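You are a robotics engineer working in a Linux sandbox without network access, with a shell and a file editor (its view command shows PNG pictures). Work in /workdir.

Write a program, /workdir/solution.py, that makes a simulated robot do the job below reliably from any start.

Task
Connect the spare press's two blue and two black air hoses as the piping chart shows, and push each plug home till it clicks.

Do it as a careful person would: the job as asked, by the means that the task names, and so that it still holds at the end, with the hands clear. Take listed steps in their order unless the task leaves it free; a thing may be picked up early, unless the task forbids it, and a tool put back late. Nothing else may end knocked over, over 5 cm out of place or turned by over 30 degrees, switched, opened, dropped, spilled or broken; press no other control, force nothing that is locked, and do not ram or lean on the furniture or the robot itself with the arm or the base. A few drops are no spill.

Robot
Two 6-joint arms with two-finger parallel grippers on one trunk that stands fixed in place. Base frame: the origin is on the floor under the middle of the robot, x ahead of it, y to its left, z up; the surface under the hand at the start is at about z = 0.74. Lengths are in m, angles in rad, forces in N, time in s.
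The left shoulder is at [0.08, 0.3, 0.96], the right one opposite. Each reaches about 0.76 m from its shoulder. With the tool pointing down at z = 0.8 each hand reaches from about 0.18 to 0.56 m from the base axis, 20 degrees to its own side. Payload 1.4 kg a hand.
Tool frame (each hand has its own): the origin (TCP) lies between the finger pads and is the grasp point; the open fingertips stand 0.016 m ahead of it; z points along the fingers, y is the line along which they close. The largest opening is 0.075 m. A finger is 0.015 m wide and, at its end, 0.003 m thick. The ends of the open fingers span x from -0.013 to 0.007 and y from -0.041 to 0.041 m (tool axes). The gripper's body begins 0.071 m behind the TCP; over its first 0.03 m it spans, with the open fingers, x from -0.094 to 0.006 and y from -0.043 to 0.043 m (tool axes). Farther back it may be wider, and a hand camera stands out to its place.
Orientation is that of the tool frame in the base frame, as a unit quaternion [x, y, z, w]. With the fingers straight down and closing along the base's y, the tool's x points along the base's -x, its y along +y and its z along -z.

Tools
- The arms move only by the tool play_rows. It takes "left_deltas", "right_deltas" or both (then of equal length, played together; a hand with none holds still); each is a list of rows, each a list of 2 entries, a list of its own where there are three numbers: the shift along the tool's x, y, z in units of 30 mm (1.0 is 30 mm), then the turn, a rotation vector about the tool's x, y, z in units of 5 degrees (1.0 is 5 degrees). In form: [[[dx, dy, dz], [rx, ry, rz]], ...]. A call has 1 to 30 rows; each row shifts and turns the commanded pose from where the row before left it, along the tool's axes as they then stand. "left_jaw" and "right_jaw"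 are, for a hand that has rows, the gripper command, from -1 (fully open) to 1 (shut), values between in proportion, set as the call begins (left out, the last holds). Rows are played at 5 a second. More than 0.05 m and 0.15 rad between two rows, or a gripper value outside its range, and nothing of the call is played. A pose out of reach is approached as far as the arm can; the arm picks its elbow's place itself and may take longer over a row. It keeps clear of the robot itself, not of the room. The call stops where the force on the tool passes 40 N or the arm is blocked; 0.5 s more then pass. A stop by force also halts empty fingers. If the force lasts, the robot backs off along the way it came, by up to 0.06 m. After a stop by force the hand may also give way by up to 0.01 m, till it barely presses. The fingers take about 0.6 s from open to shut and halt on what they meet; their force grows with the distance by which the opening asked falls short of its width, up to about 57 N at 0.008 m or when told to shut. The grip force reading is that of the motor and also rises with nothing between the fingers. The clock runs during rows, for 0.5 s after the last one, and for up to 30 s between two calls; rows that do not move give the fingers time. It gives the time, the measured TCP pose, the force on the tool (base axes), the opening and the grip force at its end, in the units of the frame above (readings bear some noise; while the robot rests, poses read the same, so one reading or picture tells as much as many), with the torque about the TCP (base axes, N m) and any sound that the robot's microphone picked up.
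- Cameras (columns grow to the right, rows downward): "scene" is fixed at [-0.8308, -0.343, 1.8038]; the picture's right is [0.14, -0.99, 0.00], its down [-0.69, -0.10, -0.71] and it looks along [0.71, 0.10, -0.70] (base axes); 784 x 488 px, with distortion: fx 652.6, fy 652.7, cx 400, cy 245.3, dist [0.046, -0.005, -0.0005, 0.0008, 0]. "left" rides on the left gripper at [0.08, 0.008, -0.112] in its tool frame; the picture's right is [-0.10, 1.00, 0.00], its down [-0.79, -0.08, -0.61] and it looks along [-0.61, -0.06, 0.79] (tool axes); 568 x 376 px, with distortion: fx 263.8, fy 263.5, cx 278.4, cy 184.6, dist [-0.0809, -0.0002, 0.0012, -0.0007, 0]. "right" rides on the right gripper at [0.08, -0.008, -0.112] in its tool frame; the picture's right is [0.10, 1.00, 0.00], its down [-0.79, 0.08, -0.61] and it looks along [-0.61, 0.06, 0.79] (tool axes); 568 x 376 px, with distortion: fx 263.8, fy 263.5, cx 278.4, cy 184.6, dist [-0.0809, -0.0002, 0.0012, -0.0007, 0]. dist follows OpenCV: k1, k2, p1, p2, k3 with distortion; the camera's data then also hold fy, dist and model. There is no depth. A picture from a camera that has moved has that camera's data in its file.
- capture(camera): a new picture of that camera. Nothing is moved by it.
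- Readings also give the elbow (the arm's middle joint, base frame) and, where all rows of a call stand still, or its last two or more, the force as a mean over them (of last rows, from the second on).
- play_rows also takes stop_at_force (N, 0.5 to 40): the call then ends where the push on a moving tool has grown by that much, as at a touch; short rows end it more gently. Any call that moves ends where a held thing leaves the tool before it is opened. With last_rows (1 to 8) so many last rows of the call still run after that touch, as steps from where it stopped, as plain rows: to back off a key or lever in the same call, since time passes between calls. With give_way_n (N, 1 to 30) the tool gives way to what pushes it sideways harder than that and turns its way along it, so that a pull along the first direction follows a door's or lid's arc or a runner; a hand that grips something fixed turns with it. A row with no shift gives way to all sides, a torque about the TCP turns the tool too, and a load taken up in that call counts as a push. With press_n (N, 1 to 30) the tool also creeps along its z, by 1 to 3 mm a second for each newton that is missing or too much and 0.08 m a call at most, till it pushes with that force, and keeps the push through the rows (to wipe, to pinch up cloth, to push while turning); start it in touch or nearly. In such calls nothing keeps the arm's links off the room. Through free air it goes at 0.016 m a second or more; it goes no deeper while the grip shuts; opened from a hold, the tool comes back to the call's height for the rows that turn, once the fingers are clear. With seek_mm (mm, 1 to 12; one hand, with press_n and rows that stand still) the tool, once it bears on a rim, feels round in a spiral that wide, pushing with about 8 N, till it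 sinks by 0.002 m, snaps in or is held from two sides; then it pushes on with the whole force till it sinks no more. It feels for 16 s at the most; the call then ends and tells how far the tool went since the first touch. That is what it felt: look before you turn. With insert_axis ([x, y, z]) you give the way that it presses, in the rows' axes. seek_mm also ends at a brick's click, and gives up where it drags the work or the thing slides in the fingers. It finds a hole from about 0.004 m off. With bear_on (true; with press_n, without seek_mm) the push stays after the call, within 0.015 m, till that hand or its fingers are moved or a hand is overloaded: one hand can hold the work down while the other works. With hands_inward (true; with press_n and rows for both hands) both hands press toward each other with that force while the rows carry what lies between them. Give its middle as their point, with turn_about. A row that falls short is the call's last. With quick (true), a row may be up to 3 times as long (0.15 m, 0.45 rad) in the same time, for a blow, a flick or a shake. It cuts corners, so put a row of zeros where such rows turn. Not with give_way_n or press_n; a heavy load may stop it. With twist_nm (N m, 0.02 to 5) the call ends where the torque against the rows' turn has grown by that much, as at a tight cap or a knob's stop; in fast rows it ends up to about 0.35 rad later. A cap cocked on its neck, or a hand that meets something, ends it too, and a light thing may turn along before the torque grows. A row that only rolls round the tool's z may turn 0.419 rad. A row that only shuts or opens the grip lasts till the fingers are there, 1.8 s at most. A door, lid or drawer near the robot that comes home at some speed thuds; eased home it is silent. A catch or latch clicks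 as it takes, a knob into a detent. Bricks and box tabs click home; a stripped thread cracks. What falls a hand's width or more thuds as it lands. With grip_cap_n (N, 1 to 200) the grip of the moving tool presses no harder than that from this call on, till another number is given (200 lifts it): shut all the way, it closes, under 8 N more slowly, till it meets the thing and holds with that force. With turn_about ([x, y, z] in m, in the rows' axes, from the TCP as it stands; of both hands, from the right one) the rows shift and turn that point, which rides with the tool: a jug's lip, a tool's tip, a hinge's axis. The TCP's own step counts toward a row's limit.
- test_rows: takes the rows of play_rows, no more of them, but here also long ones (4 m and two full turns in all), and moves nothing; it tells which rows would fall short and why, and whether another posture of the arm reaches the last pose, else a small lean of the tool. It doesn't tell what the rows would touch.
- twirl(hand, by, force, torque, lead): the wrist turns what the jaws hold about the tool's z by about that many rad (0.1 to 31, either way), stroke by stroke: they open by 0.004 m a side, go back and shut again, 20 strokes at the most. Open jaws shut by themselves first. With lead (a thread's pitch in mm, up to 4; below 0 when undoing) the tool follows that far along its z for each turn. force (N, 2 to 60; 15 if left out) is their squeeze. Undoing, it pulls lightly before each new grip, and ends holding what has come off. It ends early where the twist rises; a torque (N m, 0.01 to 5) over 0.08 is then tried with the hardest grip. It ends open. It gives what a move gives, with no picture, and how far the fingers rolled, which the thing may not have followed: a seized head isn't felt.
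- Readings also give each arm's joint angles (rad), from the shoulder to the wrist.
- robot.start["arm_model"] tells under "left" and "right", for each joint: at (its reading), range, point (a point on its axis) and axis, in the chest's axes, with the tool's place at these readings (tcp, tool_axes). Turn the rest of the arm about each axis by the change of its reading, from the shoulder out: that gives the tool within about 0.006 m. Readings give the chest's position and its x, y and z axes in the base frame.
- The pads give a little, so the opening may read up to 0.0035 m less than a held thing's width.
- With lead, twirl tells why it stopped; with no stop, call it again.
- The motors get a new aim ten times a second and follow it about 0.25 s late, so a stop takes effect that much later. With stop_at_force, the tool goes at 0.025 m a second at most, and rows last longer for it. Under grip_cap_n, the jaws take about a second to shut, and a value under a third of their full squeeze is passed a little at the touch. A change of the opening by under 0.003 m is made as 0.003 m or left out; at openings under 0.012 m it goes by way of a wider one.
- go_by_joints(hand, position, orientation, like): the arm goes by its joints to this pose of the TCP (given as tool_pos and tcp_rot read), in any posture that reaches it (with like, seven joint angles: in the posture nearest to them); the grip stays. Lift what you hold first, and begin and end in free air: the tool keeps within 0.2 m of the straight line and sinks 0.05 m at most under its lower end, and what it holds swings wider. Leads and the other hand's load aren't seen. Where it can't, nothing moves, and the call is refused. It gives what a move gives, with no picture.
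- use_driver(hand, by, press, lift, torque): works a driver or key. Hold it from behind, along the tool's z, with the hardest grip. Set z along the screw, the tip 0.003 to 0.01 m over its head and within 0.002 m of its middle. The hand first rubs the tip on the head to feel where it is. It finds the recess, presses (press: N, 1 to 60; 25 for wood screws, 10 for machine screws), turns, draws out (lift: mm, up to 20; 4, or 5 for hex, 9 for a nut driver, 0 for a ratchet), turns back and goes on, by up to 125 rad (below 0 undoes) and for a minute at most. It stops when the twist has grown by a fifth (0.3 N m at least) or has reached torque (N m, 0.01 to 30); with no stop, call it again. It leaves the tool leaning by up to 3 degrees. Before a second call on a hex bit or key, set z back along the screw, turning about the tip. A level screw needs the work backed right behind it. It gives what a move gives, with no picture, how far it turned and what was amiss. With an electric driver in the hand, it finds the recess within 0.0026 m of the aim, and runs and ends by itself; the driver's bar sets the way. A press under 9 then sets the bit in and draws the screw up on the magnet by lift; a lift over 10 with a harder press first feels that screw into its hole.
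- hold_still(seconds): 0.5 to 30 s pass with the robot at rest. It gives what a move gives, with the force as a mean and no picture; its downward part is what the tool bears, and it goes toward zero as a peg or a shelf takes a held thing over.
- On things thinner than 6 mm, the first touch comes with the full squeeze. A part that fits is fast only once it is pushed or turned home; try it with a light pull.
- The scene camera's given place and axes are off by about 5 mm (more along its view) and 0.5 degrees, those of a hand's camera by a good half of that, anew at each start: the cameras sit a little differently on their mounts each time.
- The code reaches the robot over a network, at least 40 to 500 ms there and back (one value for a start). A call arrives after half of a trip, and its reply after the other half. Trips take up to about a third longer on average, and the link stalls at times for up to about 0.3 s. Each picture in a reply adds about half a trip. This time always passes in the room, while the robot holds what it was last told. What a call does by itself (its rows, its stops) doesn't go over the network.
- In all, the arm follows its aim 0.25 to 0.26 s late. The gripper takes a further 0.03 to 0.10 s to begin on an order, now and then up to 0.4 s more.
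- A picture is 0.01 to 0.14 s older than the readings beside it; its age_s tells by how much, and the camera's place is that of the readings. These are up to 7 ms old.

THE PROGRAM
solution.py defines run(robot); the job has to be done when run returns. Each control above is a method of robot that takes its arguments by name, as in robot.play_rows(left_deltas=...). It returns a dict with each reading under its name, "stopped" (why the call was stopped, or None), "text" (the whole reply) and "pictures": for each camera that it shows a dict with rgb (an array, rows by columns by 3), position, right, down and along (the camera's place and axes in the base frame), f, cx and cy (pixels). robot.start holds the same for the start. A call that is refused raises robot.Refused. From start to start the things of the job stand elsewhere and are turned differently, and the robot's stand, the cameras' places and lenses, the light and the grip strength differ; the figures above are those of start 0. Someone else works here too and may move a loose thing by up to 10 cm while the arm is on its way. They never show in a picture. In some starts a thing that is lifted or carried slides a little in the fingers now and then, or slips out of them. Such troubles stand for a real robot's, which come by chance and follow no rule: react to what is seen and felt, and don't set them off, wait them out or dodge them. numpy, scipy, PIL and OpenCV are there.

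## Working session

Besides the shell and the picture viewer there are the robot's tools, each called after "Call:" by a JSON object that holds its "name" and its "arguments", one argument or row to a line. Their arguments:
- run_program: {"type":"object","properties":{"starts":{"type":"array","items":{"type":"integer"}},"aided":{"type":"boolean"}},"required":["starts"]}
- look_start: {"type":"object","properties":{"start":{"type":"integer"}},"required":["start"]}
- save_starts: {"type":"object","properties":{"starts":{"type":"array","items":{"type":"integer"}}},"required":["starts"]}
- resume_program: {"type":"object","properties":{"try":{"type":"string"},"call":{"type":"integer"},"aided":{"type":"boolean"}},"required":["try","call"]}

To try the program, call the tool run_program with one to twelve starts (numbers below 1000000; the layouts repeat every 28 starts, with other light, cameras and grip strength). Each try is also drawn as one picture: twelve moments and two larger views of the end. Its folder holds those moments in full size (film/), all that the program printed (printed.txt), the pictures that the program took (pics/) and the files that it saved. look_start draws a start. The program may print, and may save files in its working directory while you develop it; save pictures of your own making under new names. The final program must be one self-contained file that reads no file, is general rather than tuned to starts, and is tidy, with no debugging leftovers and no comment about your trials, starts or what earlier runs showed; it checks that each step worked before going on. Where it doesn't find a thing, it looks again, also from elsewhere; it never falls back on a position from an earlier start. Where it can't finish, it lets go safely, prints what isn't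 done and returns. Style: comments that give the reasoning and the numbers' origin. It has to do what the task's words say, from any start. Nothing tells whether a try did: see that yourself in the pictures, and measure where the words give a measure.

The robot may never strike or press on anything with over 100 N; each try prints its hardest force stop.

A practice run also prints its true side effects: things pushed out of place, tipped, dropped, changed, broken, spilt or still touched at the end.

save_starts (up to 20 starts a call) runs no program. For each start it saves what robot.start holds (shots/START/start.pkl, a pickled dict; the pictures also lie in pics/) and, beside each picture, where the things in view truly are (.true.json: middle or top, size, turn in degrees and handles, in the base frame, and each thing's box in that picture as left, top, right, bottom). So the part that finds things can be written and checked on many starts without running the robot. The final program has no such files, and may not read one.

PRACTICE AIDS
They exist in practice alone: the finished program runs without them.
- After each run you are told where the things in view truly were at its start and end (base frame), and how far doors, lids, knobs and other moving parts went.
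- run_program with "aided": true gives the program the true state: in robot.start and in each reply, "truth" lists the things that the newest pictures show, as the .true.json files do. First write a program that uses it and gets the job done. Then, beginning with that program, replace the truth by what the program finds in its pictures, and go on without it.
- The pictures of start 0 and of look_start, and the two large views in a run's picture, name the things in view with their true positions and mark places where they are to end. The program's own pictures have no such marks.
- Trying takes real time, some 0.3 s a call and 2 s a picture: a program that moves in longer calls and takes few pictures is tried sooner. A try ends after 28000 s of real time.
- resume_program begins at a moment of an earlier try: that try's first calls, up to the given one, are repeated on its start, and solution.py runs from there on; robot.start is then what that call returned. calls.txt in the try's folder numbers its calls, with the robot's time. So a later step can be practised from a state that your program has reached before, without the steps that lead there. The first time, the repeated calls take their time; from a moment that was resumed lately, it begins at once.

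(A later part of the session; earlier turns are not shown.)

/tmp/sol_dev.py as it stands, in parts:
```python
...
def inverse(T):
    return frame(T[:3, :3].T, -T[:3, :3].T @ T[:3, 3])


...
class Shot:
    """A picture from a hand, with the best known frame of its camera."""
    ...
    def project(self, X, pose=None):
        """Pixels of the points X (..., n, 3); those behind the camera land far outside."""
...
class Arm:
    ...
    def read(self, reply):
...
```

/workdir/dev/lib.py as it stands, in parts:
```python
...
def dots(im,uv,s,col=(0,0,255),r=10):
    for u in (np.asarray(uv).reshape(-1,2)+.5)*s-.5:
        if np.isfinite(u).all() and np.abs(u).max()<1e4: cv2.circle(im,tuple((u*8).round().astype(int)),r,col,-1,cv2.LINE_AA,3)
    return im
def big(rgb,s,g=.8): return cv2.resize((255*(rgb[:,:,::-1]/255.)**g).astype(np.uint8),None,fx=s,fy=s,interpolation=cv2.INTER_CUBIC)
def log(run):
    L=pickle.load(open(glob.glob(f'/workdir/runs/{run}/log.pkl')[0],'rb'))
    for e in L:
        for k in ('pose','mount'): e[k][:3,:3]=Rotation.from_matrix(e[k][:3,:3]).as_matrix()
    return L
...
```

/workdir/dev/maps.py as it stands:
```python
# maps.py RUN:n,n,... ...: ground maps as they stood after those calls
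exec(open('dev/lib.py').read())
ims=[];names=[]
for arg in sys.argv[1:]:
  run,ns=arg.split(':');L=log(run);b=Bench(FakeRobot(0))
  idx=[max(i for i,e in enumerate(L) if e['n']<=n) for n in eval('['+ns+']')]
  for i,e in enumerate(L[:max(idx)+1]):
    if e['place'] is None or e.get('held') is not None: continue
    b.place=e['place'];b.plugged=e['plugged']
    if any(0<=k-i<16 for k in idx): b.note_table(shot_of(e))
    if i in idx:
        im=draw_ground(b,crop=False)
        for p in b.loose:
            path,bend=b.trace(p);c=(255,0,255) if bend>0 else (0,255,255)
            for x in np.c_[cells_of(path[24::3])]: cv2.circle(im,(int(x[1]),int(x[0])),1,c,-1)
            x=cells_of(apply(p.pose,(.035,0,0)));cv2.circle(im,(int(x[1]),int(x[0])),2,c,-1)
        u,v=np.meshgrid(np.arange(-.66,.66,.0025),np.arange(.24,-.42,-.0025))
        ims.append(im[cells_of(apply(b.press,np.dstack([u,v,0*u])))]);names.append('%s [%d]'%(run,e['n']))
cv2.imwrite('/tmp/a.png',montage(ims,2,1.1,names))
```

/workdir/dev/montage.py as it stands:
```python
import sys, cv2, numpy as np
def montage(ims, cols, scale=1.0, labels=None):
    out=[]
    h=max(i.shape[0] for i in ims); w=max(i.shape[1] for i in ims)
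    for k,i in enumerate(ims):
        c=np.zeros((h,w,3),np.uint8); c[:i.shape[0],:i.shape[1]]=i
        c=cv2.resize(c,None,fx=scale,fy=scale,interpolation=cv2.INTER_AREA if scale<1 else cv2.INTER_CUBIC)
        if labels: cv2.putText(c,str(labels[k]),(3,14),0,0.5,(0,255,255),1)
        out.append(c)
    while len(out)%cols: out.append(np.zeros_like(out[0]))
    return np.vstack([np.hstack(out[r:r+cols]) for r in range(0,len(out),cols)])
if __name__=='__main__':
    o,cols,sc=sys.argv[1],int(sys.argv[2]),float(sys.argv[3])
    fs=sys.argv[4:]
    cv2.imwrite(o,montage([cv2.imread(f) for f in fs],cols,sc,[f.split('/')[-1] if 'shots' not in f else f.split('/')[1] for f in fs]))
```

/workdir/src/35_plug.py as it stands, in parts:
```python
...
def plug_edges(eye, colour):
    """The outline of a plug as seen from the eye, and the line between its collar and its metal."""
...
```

```bash
cd /workdir; for s in 2 0 13; do echo == $s; grep -v "touch True" runs/024_start$s/log.txt | cut -c1-210; done
```

```text
== 2
[23] room wanted (0.0, 0.0)
[43] scan u(261,-288,173)0.1 u(183,-186,128)0.0 u(304,-289,177)0.3 u(218,-214,156)0.0 a(-341,2,-13)0.0 a(-304,-112,-23)0.0 a(-381,7,-8)0.0 a(-268,-128,-28)0.1
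[43] choose LEFT A (False, None) of 4 bend 1
[43] take blue (218,-214,156) left flip 1 pitch 24 roll -10 crowd 0.01
[84] SETBACK the fingers hold no plug, or more than one ['step', '<genexpr>', 'separate', 'bring', 'take'] openings [0.0, 0.0199]
[85]   release, last F None
[112] scan a(-376,-1,-4)0.0 a(-263,-133,-26)0.0 a(-301,-118,-21)0.0 a(-336,-6,-9)0.0 u(305,-288,179)0.4 u(262,-285,177)0.2 u(217,-213,151)0.0 u(186,-184,126)0.1
[112] choose LEFT A (False, None) of 4 bend 1
[112] take blue (262,-285,177) right flip 1 pitch -10 roll 0 crowd 0.17
[129]  held [ 0.3 -0.1 10.3] tilt 9.1 true (-1, 0.785) w 0.0123 bias [0.9 0.1 1.8] faces [ 15. -15.] crowd 0.02
[129] lay (-40,-159,-44) (True,)
[139]   release, last F None
[158] scan u(-48,-161,-43)0.4 a(-380,2,-6)0.0 a(-340,-2,-11)0.0 u(-228,-143,17)0.1 u(-57,-313,-165)0.4 a(-265,-130,-28)0.0 a(-301,-112,-19)0.2 u(70,-254,-130)0.3
[158] choose RIGHT A (False, None) of 1 bend 1
[158] take blue (-57,-313,-165) right flip 1 pitch -10 roll 0 crowd 0.40
[163] SETBACK the plug is not where it was ['<genexpr>', 'separate', 'bring', 'take', 'sight'] openings [0.0199, 0.0304]
[164]   release, last F None
[189] scan u(-233,-144,19)0.5 a(-307,-115,-21)0.0 a(-384,2,-6)0.0 a(-344,-1,-11)0.0 u(-58,-311,-165)0.7 a(-268,-131,-32)0.0 u(-49,-158,-36)0.6 u(66,-255,-128)0.7
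[189] choose RIGHT A (False, None) of 1 bend 1
[189] take blue (-58,-311,-165) right flip 1 pitch -10 roll 0 crowd 0.68
[195] SETBACK the plug is not where it was ['<genexpr>', 'separate', 'bring', 'take', 'sight'] openings [0.0199, 0.0273]
[196]   release, last F None
[216] scan a(-336,0,-10)0.1 a(-376,5,-6)0.2 u(68,-250,-128)0.6 u(-228,-142,18)0.2 u(-56,-307,-165)0.5 a(-265,-128,-28)0.1 a(-304,-112,-21)0.1 u(-44,-157,-42)0.2
[216] choose RIGHT A (False, None) of 1 bend 1
[216] take blue (-56,-307,-165) right flip 1 pitch -10 roll 0 crowd 0.48
[222] SETBACK the plug is not where it was ['<genexpr>', 'separate', 'bring', 'take', 'sight'] openings [0.0199, 0.0304]
[223]   release, last F None
[247] scan a(-304,-113,-21)0.0 a(-381,1,-6)0.0 u(-53,-312,-171)0.1 u(-224,-147,23)0.0 u(72,-255,-126)0.2 a(-336,-1,-6)0.2 u(-42,-161,-41)0.0 a(-261,-130,-23)0.2
[247] choose RIGHT A (False, None) of 1 bend 1
[248] take blue (-53,-312,-171) right flip 1 pitch -10 roll 0 crowd 0.12
[253] SETBACK the plug is not where it was ['<genexpr>', 'separate', 'bring', 'take', 'sight'] openings [0.0199, 0.0304]
[254]   release, last F None
[279] scan u(-233,-144,18)0.4 a(-307,-114,-23)0.0 a(-384,4,-6)0.0 u(-60,-313,-169)0.8 a(-344,0,-13)0.0 a(-269,-130,-32)0.0 u(-51,-157,-36)0.6 u(67,-254,-128)0.6
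[279] choose RIGHT A (False, None) of 1 bend 1
[279] take blue (-60,-313,-169) right flip 1 pitch -10 roll 0 crowd 0.84
[285] SETBACK the plug is not where it was ['<genexpr>', 'separate', 'bring', 'take', 'sight'] openings [0.0199, 0.0304]
[286]   release, last F None
== 0
[13] room wanted (0.0, 0.006)
[38] shoved RIGHT A 0.0193 F 19.3 moved [ 1.5  3.4 13.9] err [0.2 2.2] room [13, 13, 13, 13, 13, 13, 13, 13]
[57] scan u(272,-375,136)0.4 u(302,-404,140)0.5 a(-355,80,-15)0.3 a(-316,66,-17)0.2 a(-266,-75,-9)0.0 a(-308,-71,-2)0.0 u(216,-238,149)0.2 u(254,-254,157)0.0
[57] choose LEFT A (False, None) of 4 bend 1
[57] take blue (216,-238,149) right flip 1 pitch -10 roll 0 crowd 0.20
[62] SETBACK the plug is not where it was ['<genexpr>', 'separate', 'bring', 'take', 'sight'] openings [0.0202, 0.0299]
[63]   release, last F 19.3
[89] scan u(216,-238,149)0.1 u(272,-377,136)0.4 u(255,-255,160)0.0 u(303,-406,140)0.5 a(-352,81,-15)0.3 a(-314,66,-17)0.1 a(-305,-68,-2)0.0 a(-263,-71,-9)0.0
[89] choose LEFT A (False, None) of 4 bend 1
[89] take blue (272,-377,136) right flip 1 pitch -10 roll 0 crowd 0.39
[104]  held [ 2.8 -0.4 12. ] tilt 13.2 true (5, 0.788) w 0.0121 bias [0.9 0.1 1.2] faces [ 15. -15.] crowd 0.05
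[104] lay (-280,-39,-15) (True,)
[113]   release, last F 19.3
[133] scan u(-316,-67,-15)1.1 a(-294,-54,1)1.2 u(219,-238,153)0.0 u(258,-254,158)0.0 a(-330,-47,-6)0.8 a(-356,84,-13)0.5 a(-318,68,-15)0.5 u(-279,-58,-28)1.6
[133] choose RIGHT B (False, None) of 4 bend -1
[133] take black (-356,84,-13) right flip 0 pitch 18 roll 10 crowd 0.53
[165]  held [-3.5 -0.  13.8] tilt -0.2 true (0, 0.775) w 0.0121 bias [-0.4 -0.   0.4] faces [ 15. -15.] crowd 0.00
[165] lay (360,39,0) (True,)
[173]   release, last F 19.3
[189] scan u(220,-229,147)0.3 u(265,-252,153)0.1 u(-218,-81,-30)0.0 u(-316,-67,-15)1.2 a(-288,-51,0)0.0 a(-326,-42,1)1.0 a(351,35,-9)0.0 a(470,-34,-49)0.0
[189] choose LEFT B (True, None) of 2 bend 1
[189] take black (-288,-51,0) right flip 0 pitch 12 roll 0 crowd 0.01
[206]  held [-6.8 -0.2 11.6] tilt 3.9 true (5, 0.783) w 0.0121 bias [-0.2 -0.   0.3] faces [ 15. -15.] crowd 0.00
[206] seat LEFT B
[209]   tip [  1.  -13.8  50.8] [ 0. -1.]   true [  1.7 -16.6  51.2] dir [1. 1.] press [ 341. -395.]
[211]   tip [ -0.9 -11.6  24.4] [-0.  0.]   true [ -0.4 -12.3  25.6] dir [2. 2.] press [ 341. -395.]
[213]   tip [  1.6 -13.2   0.3] [0. 0.]   true [  1.9 -14.4   1.6] dir [2. 2.] press [ 341. -395.]
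[217]   tip [-1.2 -4.3  0.7] [-0.  0.]   true [-1.1 -5.6  1.6] dir [1. 2.] press [ 341. -395.]
[221]   tip [-0.9 -3.9 -0. ] [0. 0.]   true [-0.2 -5.1  1.6] dir [1. 2.] press [ 341. -395.]
[225]   tip [ 0.6 -2.9  0.2] [-0. -0.]   true [ 1.1 -3.2  1.6] dir [1. 2.] press [ 341. -395.]
[229]   fed [ 0.7  1.5 -0.6]
[231]   tip [ 0.1  2.4 -0.2] [-0. -0.]   true [0.5 1.3 1.2] dir [0. 1.] press [ 341. -395.]
[234]   tip [ 0.1  4.  -0.2] [-0.  0.]   true [0.5 3.5 1.2] dir [0. 1.] press [ 341. -395.]
[239]    > ['heard: snap']
[240]   tip [ 0.3 11.3  0.4] [0. 1.]   true [ 0.  11.1  1.2] dir [1. 1.] press [ 341. -395.]
[240]   release, last F 19.7
[253] scan u(221,-230,147)0.3 u(266,-252,153)0.1 a(350,36,-9)0.0 a(470,-33,-49)0.0 u(-271,-82,-7)0.3 u(-219,-92,-17)0.2 a(-313,-79,33)0.1
[253] choose 3 (True, 'LEFT B') of 1 bend -1
[253] take black (-313,-79,33) right flip 0 pitch 12 roll 0 crowd 0.09
[268]  held [-6.5  0.1 11.9] tilt -0.1 true (2, 0.78) w 0.0121 bias [ 0.4 -0.  -0.3] faces [ 15. -15.] crowd 0.00
[268] seat 3
[272]    > ["right hand out of reach, approached as far as the arm can: row 13 (row 13: the arm would meet the robot's body; short by 0.003 m and 0.0 rad)"]
[272] SETBACK the arm fell short ['bring', 'seat', 'travel', 'follow'] openings [0.0202, 0.0121]
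[274] lay (-360,-160,59) (False,)
[280]   release, last F 19.7
[301] scan a(351,40,-9)0.1 u(-213,-154,27)0.5 u(-198,-139,36)0.6 a(472,-28,-51)0.0 u(207,-232,134)0.3 u(254,-252,145)0.0 a(-348,-153,63)0.0
[301] choose 3 (True, 'LEFT B') of 1 bend -1
[301] take black (-348,-153,63) right flip 0 pitch 12 roll 0 crowd 0.03
[328]  held [-9.2  0.1 12.2] tilt -4.7 true (-3, 0.783) w 0.0123 bias [ 0.9  0.1 -0.7] faces [ 15. -15.] crowd 0.00
[328] seat 3
[332]    > ["right hand out of reach, approached as far as the arm can: row 12 (row 12: the arm would meet the robot's body; short by 0.004 m and 0.0 rad)"]
[332] SETBACK the arm fell short ['bring', 'seat', 'travel', 'follow'] openings [0.0202, 0.0123]
[334] lay (-360,-159,59) (False,)
[340]   release, last F 19.7
[361] scan a(354,40,-9)0.0 u(-223,-148,57)1.1 u(209,-231,134)0.3 u(254,-253,143)0.1 a(473,-28,-53)0.2 u(-220,-134,72)0.2 a(-330,-149,59)0.0
[361] choose 3 (True, 'LEFT B') of 1 bend -1
[361] take black (-330,-149,59) right flip 0 pitch 12 roll 0 crowd 0.00
[376]  held [-6.  -0.1 11.6] tilt -6.6 true (-6, 0.785) w 0.0123 bias [ 0.8  0.  -0.6] faces [ 15. -15.] crowd 0.00
[376] seat 3
[380]    > ["right hand out of reach, approached as far as the arm can: row 13 (row 13: the arm would meet the robot's body; short by 0.008 m and 0.0 rad)"]
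[380] SETBACK the arm fell short ['bring', 'seat', 'travel', 'follow'] openings [0.0202, 0.0123]
[382] lay (-360,-160,59) (False,)
[389]   release, last F 19.7
[410] scan a(355,40,-9)0.0 u(208,-232,134)0.2 u(254,-253,145)0.0 a(472,-30,-49)0.2 u(-211,-128,98)1.1 a(-310,-154,55)0.0
[410] choose 3 (True, 'LEFT B') of 1 bend -1
[410] take black (-310,-154,55) right flip 0 pitch 12 roll 0 crowd 0.00
[426]  held [-6.8  0.4 11.8] tilt -8.1 true (-8, 0.785) w 0.0121 bias [ 1.7  0.  -1.2] faces [ 15. -15.] crowd 0.00
[426] seat 3
[430]    > ["right hand out of reach, approached as far as the arm can: row 13 (row 13: the arm would meet the robot's body; short by 0.012 m and 0.0 rad)"]
[430] SETBACK the arm fell short ['bring', 'seat', 'travel', 'follow'] openings [0.0202, 0.0121]
[432] lay (-360,-159,59) (False,)
[439]   release, last F 19.7
[460] scan a(353,40,-11)0.0 u(-216,-137,108)1.1 a(474,-29,-49)0.0 u(210,-230,134)0.4 u(254,-252,145)0.0 u(-212,-127,102)1.1 a(-305,-155,57)0.0
[460] choose 3 (True, 'LEFT B') of 1 bend -1
[460] take black (-305,-155,57) right flip 0 pitch 6 roll 0 crowd 0.00
[476]  held [-8.6  0.2 10.3] tilt -10.3 true (-8, 0.786) w 0.0123 bias [ 0.   0.1 -0. ] faces [ 15. -15.] crowd 0.00
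[476] seat 3
[480]    > ["right hand out of reach, approached as far as the arm can: row 14 (row 14: the arm would meet the robot's body; short by 0.013 m and 0.0 rad)"]
[480] SETBACK the arm fell short ['bring', 'seat', 'travel', 'follow'] openings [0.0202, 0.0123]
[482] lay (-360,-159,59) (False,)
[489]   release, last F 19.7
== 13
[14] room wanted (0.048, 0.03)
[42] shoved LEFT A 0.03 F 19.3 moved [-8.   1.6 17.7] err [0.4 1. ] room [13, 13, -5, -8, -17, -1, 13, 13]
[67] shoved RIGHT A 0.03 F 19.3 moved [ 0.1  2.6 36.3] err [-5.3  1.1] room [13, 13, 6, -5, 10, 13, 13, 13]
[91] shoved LEFT A 0.0072 F 19.3 moved [-2.8  5.  44.5] err [-0.7  2. ] room [13, 13, 13, 1, 13, 13, 13, 13]
[109] scan a(-389,-57,2)0.2 a(-282,-67,-4)0.0 a(-348,-55,-1)0.0 a(-240,-71,-10)0.2 u(348,-289,-179)0.3 u(305,-290,167)0.5 u(323,-76,-149)0.1 u(285,-96,-147)0.1
[109] choose RIGHT B (False, None) of 4 bend -1
[109] take black (-282,-67,-4) left flip 0 pitch 12 roll 0 crowd 0.00
[125]  held [-3.2 -0.1 12.3] tilt 1.3 true (1, 0.785) w 0.0122 bias [-1.3  0.1  1.4] faces [ 15. -15.] crowd 0.00
[125] lay (400,0,-15) (True,)
[137]   release, last F 19.3
[153] scan u(303,-289,169)0.1 u(348,-290,175)0.2 a(-390,-55,6)0.4 a(-349,-54,4)0.3 u(281,-104,-160)0.5 u(321,-78,-147)0.3 a(396,-15,-1)0.2 a(297,-86,64)0.6
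[153] choose LEFT A (False, None) of 4 bend 1
[153] take blue (303,-289,169) left flip 0 pitch 12 roll 0 crowd 0.15
[169]  held [-8.   0.  10.7] tilt 5.6 true (4, 0.785) w 0.0123 bias [-1.1  0.   1.2] faces [ 15. -15.] crowd 0.00
[169] lay (-280,-79,0) (True,)
[177]   release, last F 19.3
[198] scan u(-408,-254,94)1.2 a(386,-13,0)0.2 u(280,-100,-162)0.3 a(301,-80,60)1.0 u(321,-78,-155)1.4 u(-287,-77,17)0.0 a(-351,-57,-10)0.0 a(-391,-59,-3)0.0
[198] choose LEFT B (True, None) of 2 bend 1
[198] take black (-351,-57,-10) left flip 0 pitch 12 roll 0 crowd 0.00
[212]  held [-3.5 -0.1 12.3] tilt 4.5 true (5, 0.782) w 0.0124 bias [-0.9  0.1  1. ] faces [ 15. -15.] crowd 0.00
[212] seat LEFT B
[215]   tip [ 0.6 -9.8 46.2] [ 1. -0.]   true [  0.9 -13.7  47.9] dir [ 1. -0.] press [280. 474.]
[217]   tip [ -0.2 -10.4  24.6] [-0.  0.]   true [ -0.9 -13.8  26.2] dir [0. 1.] press [280. 474.]
[219]   tip [  1.6 -13.9  -0.6] [ 0. -0.]   true [  1.1 -16.5   1.2] dir [1. 1.] press [280. 474.]
[222]   tip [ 1.  -5.5  0.1] [-0. -0.]   true [ 1.2 -8.7  2.2] dir [1. 1.] press [280. 474.]
[226]   tip [ 0.5 -4.7 -0.1] [ 0. -0.]   true [ 0.5 -8.1  1.9] dir [ 1. -0.] press [280. 474.]
[231]   fed [ 1.5  2.9 -1.2]
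[233]   tip [-0.2  3.2 -0.8] [-0. -1.]   true [-0.5  0.4  0.6] dir [ 0. -1.] press [280. 474.]
[236]   tip [-0.2  6.1 -0.7] [ 0. -0.]   true [-0.7  3.2  0.6] dir [ 0. -1.] press [280. 474.]
[238]    > ['stopped in row 2 (left hand): the arm was blocked; the commanded pose is now the measured one']
[238]   push 17.0 stopped in row 2 (left hand): the arm was blocked; the commanded pose is now the measured one
[239]    > ['stopped in row 13 (left hand): the arm was blocked; the commanded pose is now the measured one']
[239]   push 17.9 stopped in row 13 (left hand): the arm was blocked; the commanded pose is now the measured one
[240]    > ['stopped in row 13 (left hand): the arm was blocked; the commanded pose is now the measured one']
[240]   push 18.8 stopped in row 13 (left hand): the arm was blocked; the commanded pose is now the measured one
[241]    > ['heard: snap', 'stopped in row 14 (left hand): the arm was blocked; the commanded pose is now the measured one']
[241]   push 19.7 stopped in row 14 (left hand): the arm was blocked; the commanded pose is now the measured one
[242]   tip [-0.3 11.8 -0.2] [-1.  2.]   true [-0.4  9.2  0.9] dir [-1. -0.] press [282. 477.]
[242]   release, last F 19.7
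[256] scan u(-282,-87,16)0.1 u(-401,-267,95)0.5 a(-280,-149,52)1.1 u(286,-99,-153)0.3 a(393,-14,1)0.4 u(325,-73,-144)1.1 a(307,-81,61)1.0 u(202,87,69)1.5
[256] choose LEFT A (False, None) of 3 bend 1
[256] take blue (-282,-87,16) left flip 0 pitch 12 roll 0 crowd 0.14
[274]  held [-2.9 -0.1 12. ] tilt 3.8 true (5, 0.78) w 0.0124 bias [-0.3  0.   0.3] faces [ 15. -15.] crowd 0.00
[274] lay (-439,-39,45) (True,)
[283]   release, last F 19.7
[295] scan u(286,-99,-153)0.3 a(393,-14,1)0.4 u(326,-73,-144)1.1 a(307,-81,61)1.0 u(202,87,69)1.5 u(-433,-48,63)0.0 u(-363,-268,140)0.2 a(-274,-116,37)0.0
[295] choose LEFT A (False, None) of 3 bend 1
[295] take blue (-433,-48,63) left flip 0 pitch 12 roll 0 crowd 0.05
[322]  held [-3.5  0.4  9.9] tilt 2.4 true (5, 0.783) w 0.0122 bias [-1.1  0.1  1.2] faces [ 15. -15.] crowd 0.00
[322] lay (-399,40,29) (True,)
[332]   release, last F 19.7
[344] scan u(286,-99,-153)0.3 a(394,-14,1)0.4 u(326,-73,-144)1.1 a(307,-82,61)1.0 u(203,87,69)1.5 a(-282,-143,54)0.5 u(-328,-232,142)0.2 u(-399,33,46)0.0
[344] choose LEFT A (False, None) of 3 bend 1
[344] take blue (-399,33,46) left flip 0 pitch 12 roll 0 crowd 0.03
[373]  held [-2.6  0.2 10.6] tilt 2.5 true (4, 0.779) w 0.0122 bias [-1.1  0.1  1.2] faces [ 15. -15.] crowd 0.07
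[373] lay (-360,-120,30) (True,)
[379]   release, last F 19.7
[394] scan u(286,-99,-153)0.3 a(394,-14,1)0.4 u(326,-73,-144)1.1 a(307,-82,61)1.0 u(202,86,69)1.5 a(-282,-143,54)0.5 a(-302,-231,84)0.0 u(-403,-299,99)0.4 u(-359,-126,42)0.2
[394] choose LEFT A (False, None) of 3 bend 1
[394] take blue (-359,-126,42) left flip 0 pitch 12 roll 0 crowd 0.15
[408]  held [-3.1  0.  12. ] tilt 5.4 true (6, 0.784) w 0.0124 bias [ 0.3 -0.  -0.4] faces [ 15. -15.] crowd 0.00
[408] lay (-359,39,30) (True,)
[416]   release, last F 19.7
[428] scan u(286,-99,-153)0.3 a(394,-14,1)0.4 u(326,-73,-144)1.1 a(307,-82,61)1.0 u(203,87,69)1.5 a(-297,-232,84)0.4 u(-378,-186,116)0.1 u(-355,36,35)0.0
[428] choose LEFT A (False, None) of 3 bend 1
[428] take blue (-355,36,35) left flip 0 pitch 12 roll 0 crowd 0.02
[447]  held [-5.3 -0.  11.2] tilt 2.9 true (5, 0.776) w 0.0124 bias [-0.3  0.   0.3] faces [ 15. -15.] crowd 0.00
[447] lay (-400,-40,45) (True,)
[455]   release, last F 19.7
[467] scan u(286,-99,-153)0.3 a(393,-14,1)0.4 u(326,-73,-144)1.1 a(307,-81,61)1.0 u(202,87,69)1.5 u(-395,-37,54)0.1 u(-390,-214,118)0.1 a(-298,-230,84)0.0
[467] choose LEFT A (False, None) of 3 bend 1
[467] take blue (-395,-37,54) left flip 0 pitch 12 roll 0 crowd 0.11
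[486]  held [-4.5  0.  11.6] tilt 2.0 true (4, 0.782) w 0.0122 bias [ 0. -0. -0.] faces [ 15. -15.] crowd 0.00
[486] lay (-359,40,29) (True,)
[495]   release, last F 19.7
[507] scan u(286,-99,-153)0.3 a(394,-14,1)0.4 u(326,-73,-144)1.1 a(307,-81,61)1.0 u(202,87,69)1.5 a(-296,-231,86)0.3 u(-375,-176,114)0.1 u(-352,36,39)0.1
[507] choose LEFT A (False, None) of 3 bend 1
[507] take blue (-352,36,39) left flip 0 pitch 12 roll 0 crowd 0.07
[524]  held [-5.2  0.1 11.1] tilt 2.9 true (5, 0.781) w 0.0124 bias [-0.4  0.   0.4] faces [ 15. -15.] crowd 0.01
[524] lay (-400,-40,45) (True,)
[531]   release, last F 19.7
[543] scan u(286,-99,-153)0.3 a(393,-14,1)0.4 u(326,-73,-144)1.1 a(307,-81,61)1.0 u(202,87,69)1.5 u(-398,-40,54)0.0 u(-393,-213,114)0.1 a(-298,-230,84)0.1
[543] choose LEFT A (False, None) of 3 bend 1
[543] take blue (-398,-40,54) left flip 0 pitch 12 roll 0 crowd 0.02
[562]  held [-3.6  0.2 11.2] tilt 2.1 true (5, 0.78) w 0.0122 bias [ 0.3 -0.  -0.3] faces [ 15. -15.] crowd 0.00
[562] lay (-399,40,29) (True,)
[571]   release, last F 19.7
[583] scan u(286,-99,-153)0.3 a(394,-14,1)0.4 u(326,-73,-144)1.1 a(307,-81,61)1.0 u(202,87,69)1.5 a(-296,-231,84)0.3 u(-414,-183,117)0.2 u(-397,33,41)0.0
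[583] choose LEFT A (False, None) of 3 bend 1
[583] take blue (-397,33,41) left flip 0 pitch 12 roll 0 crowd 0.01
[602]  held [-4.  -0.  11.1] tilt 3.8 true (4, 0.779) w 0.0122 bias [ 0. -0. -0.] faces [ 15. -15.] crowd 0.00
[602] lay (-440,-80,60) (True,)
[609]   release, last F 19.7
[621] scan u(286,-99,-153)0.3 a(393,-14,1)0.4 u(326,-73,-144)1.1 a(307,-82,61)1.0 u(202,86,69)1.5 u(-390,-240,116)0.1 u(-433,-83,61)0.2 u(-301,-185,65)1.4
[621] choose RIGHT A (False, None) of 1 bend -1
[621] take blue (-301,-185,65) left flip 0 pitch 12 roll 0 crowd 1.40
[625] SETBACK the plug is not where it was ['<genexpr>', 'separate', 'bring', 'take', 'sight'] openings [0.0302, 0.0201]
[626]   release, last F 19.7
[649] scan u(286,-102,-157)0.3 a(305,-82,60)1.0 u(327,-80,-150)1.3 u(-390,-243,116)0.0 u(-432,-87,65)0.2 u(-300,-188,67)1.4 a(391,-12,1)0.0
[649] choose RIGHT A (False, None) of 1 bend -1
[649] take blue (-300,-188,67) left flip 0 pitch 18 roll 0 crowd 1.40
[654] SETBACK the plug is not where it was ['<genexpr>', 'separate', 'bring', 'take', 'sight'] openings [0.0302, 0.0201]
[655]   release, last F 19.7
[678] scan u(286,-101,-153)0.3 a(307,-82,56)1.0 u(327,-81,-148)1.5 u(-390,-244,116)0.1 u(-432,-87,65)0.2 u(-299,-189,71)1.3 a(392,-11,1)0.0
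[678] choose RIGHT A (False, None) of 1 bend -1
[678] take blue (-299,-189,71) left flip 0 pitch 6 roll 0 crowd 1.27
[683] SETBACK the plug is not where it was ['<genexpr>', 'separate', 'bring', 'take', 'sight'] openings [0.0302, 0.0201]
[684]   release, last F 19.7
[707] scan u(286,-102,-153)0.4 u(327,-80,-151)1.4 a(302,-80,56)0.9 u(-390,-243,114)0.1 u(-432,-87,65)0.2 u(-298,-189,63)1.5 a(391,-11,3)0.0
[707] choose RIGHT A (False, None) of 1 bend -1
[707] take blue (-298,-189,63) left flip 0 pitch 0 roll 0 crowd 1.46
[736] SETBACK the fingers hold no plug, or more than one ['step', '<genexpr>', 'separate', 'bring', 'take'] openings [0.0046, 0.0201]
[737]   release, last F 19.7
[761] scan u(-398,-185,97)0.3 u(-427,-92,63)0.2 u(-311,-184,-108)0.6 u(287,-100,-153)0.4 a(394,-14,1)0.3 u(326,-74,-148)1.3 a(307,-81,58)1.1
[761] choose RIGHT A (False, None) of 1 bend -1
[761] take blue (-311,-184,-108) left flip 1 pitch 24 roll 0 crowd 0.58
[766] SETBACK the plug is not where it was ['<genexpr>', 'separate', 'bring', 'take', 'sight'] openings [0.0305, 0.0201]
[767]   release, last F 19.7
[790] scan u(320,-74,-138)1.5 u(287,-102,-151)0.4 a(304,-81,58)1.0 u(-400,-183,97)0.3 u(-429,-89,59)0.2 u(-314,-183,-108)0.6 a(389,-12,1)0.0
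[790] choose RIGHT A (False, None) of 1 bend -1
[790] take blue (-314,-183,-108) left flip 1 pitch 6 roll 0 crowd 0.59
[795] SETBACK the plug is not where it was ['<genexpr>', 'separate', 'bring', 'take', 'sight'] openings [0.0305, 0.0201]
[796]   release, last F 19.7
```

```bash
cd /workdir; python3 dev/maps.py 024_start2:43,158 024_start0:57,133,189,301,460 024_start13:109,153,198,256,621
```

```text
(no output)
```

View /tmp/a.png

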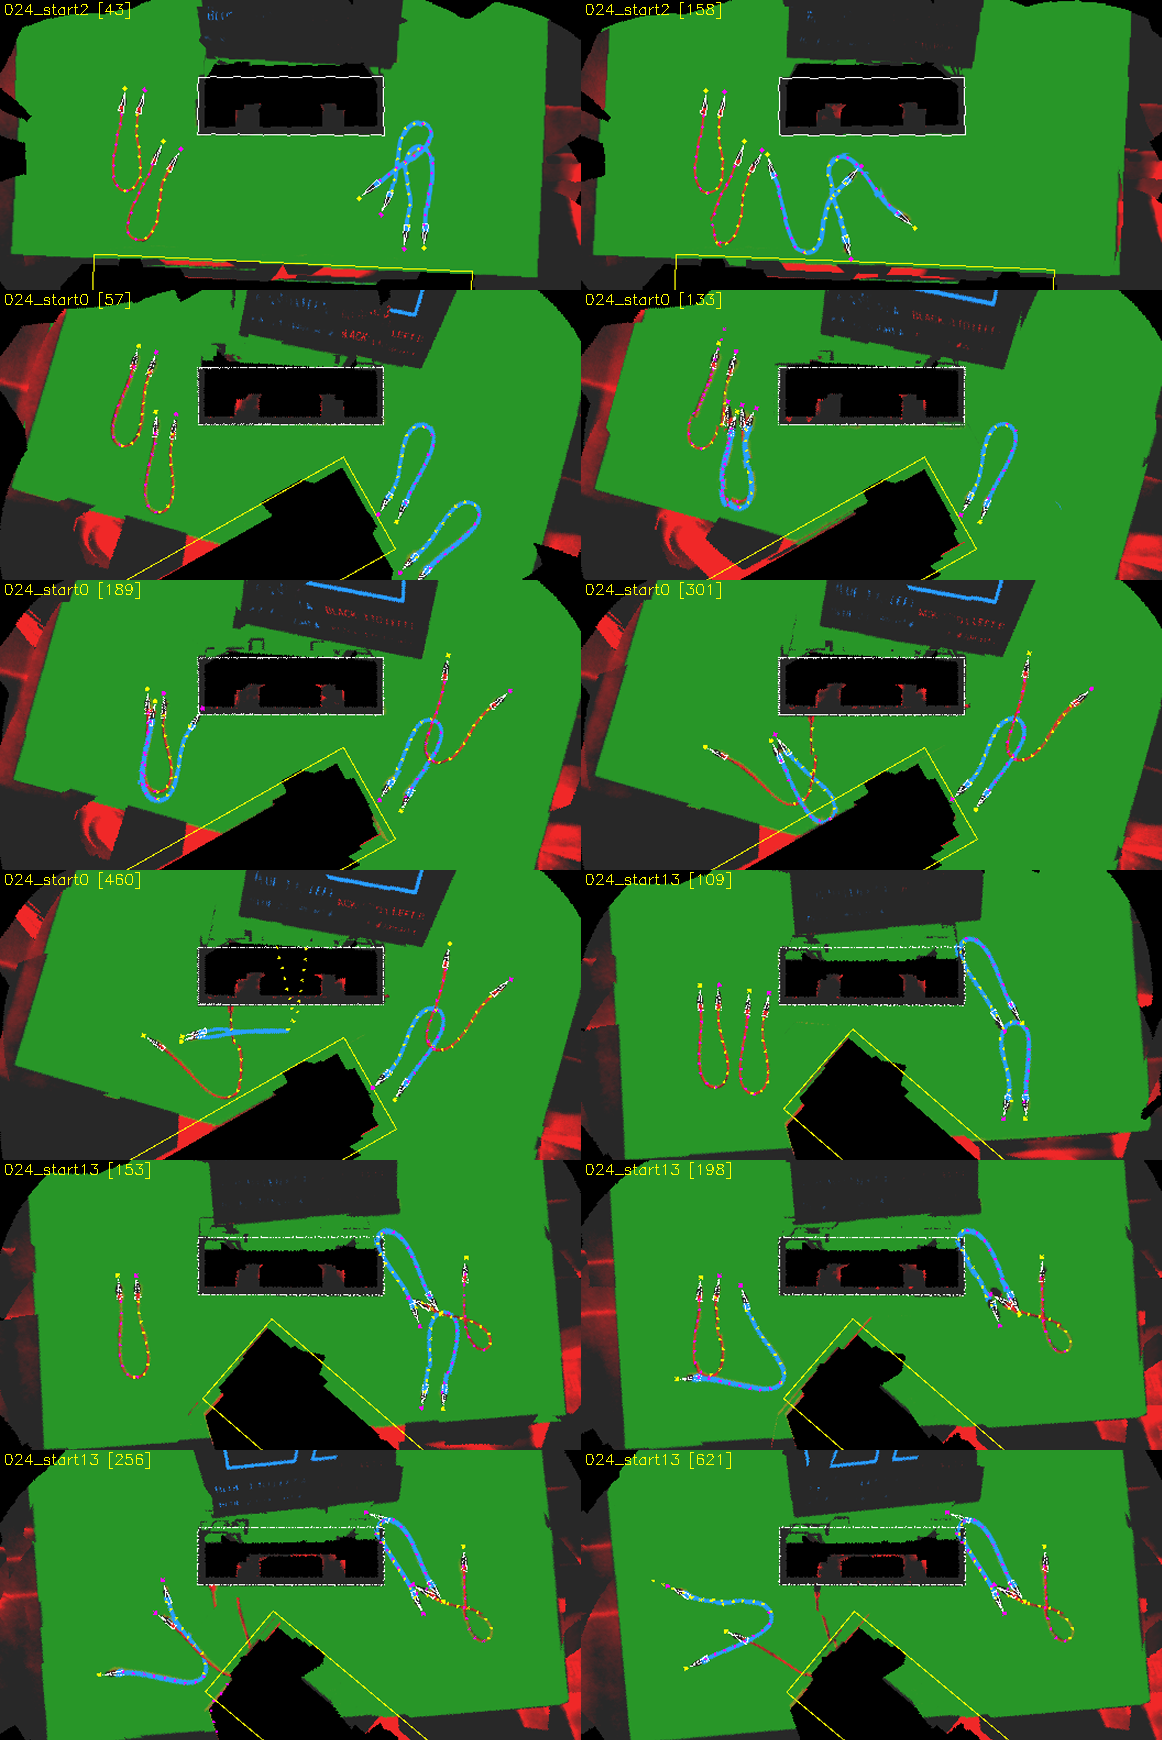

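```bash
cd /workdir; cat > dev/last.py <<'E'
# last.py [c] RUN:n,n,a-b ...: montage of the pictures logged at those calls
exec(open('dev/lib.py').read())
args=sys.argv[1:];crop=args[0]=='c';args=args[crop:];ims=[];names=[]
for arg in args:
  run,ns=arg.split(':');L=log(run);idx=[]
  for t in ns.split(','):
    if '-' in t: a,b=map(int,t.split('-'));idx+=[i for i,e in enumerate(L) if a<=e['n']<=b]
    else: idx.append(max(i for i,e in enumerate(L) if e['n']<=int(t)))
  for i in idx:
    e=L[i];sh=Shot(dict(e['pic'],rgb=cv2.imdecode(e['png'],1)),e['pose'],e['opening']);s=2 if crop else 1;im=big(sh.rgb,s)
    if e.get('held') is not None:
        P=inverse(e['held'])@e['mount'];dots(im,sh.project(plug_edges(P[:3,3],'blue').point,P),s,r=6)
    ims.append(im[160:460,420:700] if crop else im);names.append('%s [%d]'%(run[-7:],e['n']))
cv2.imwrite('/tmp/a.png',montage(ims,4 if crop else 3,1 if crop else .72,names))
E
sed -n '/\[43\] take/,/\[85\]/p' runs/024_start2/log.txt; python3 dev/last.py 024_start2:44-85,160-163 024_start0:58-62
```

```text
[43] take blue (218,-214,156) left flip 1 pitch 24 roll -10 crowd 0.01
[55]   touch True [ 0.5 -3.1  8.2]
[66]   touch True [ 3.6 -6.8  8. ]
[74]   touch True [ 0.2 -3.1 13.3]
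[82]   touch True [ 0.4 -2.6 12.4]
[84] SETBACK the fingers hold no plug, or more than one ['step', '<genexpr>', 'separate', 'bring', 'take'] openings [0.0, 0.0199]
[85]   release, last F None
```

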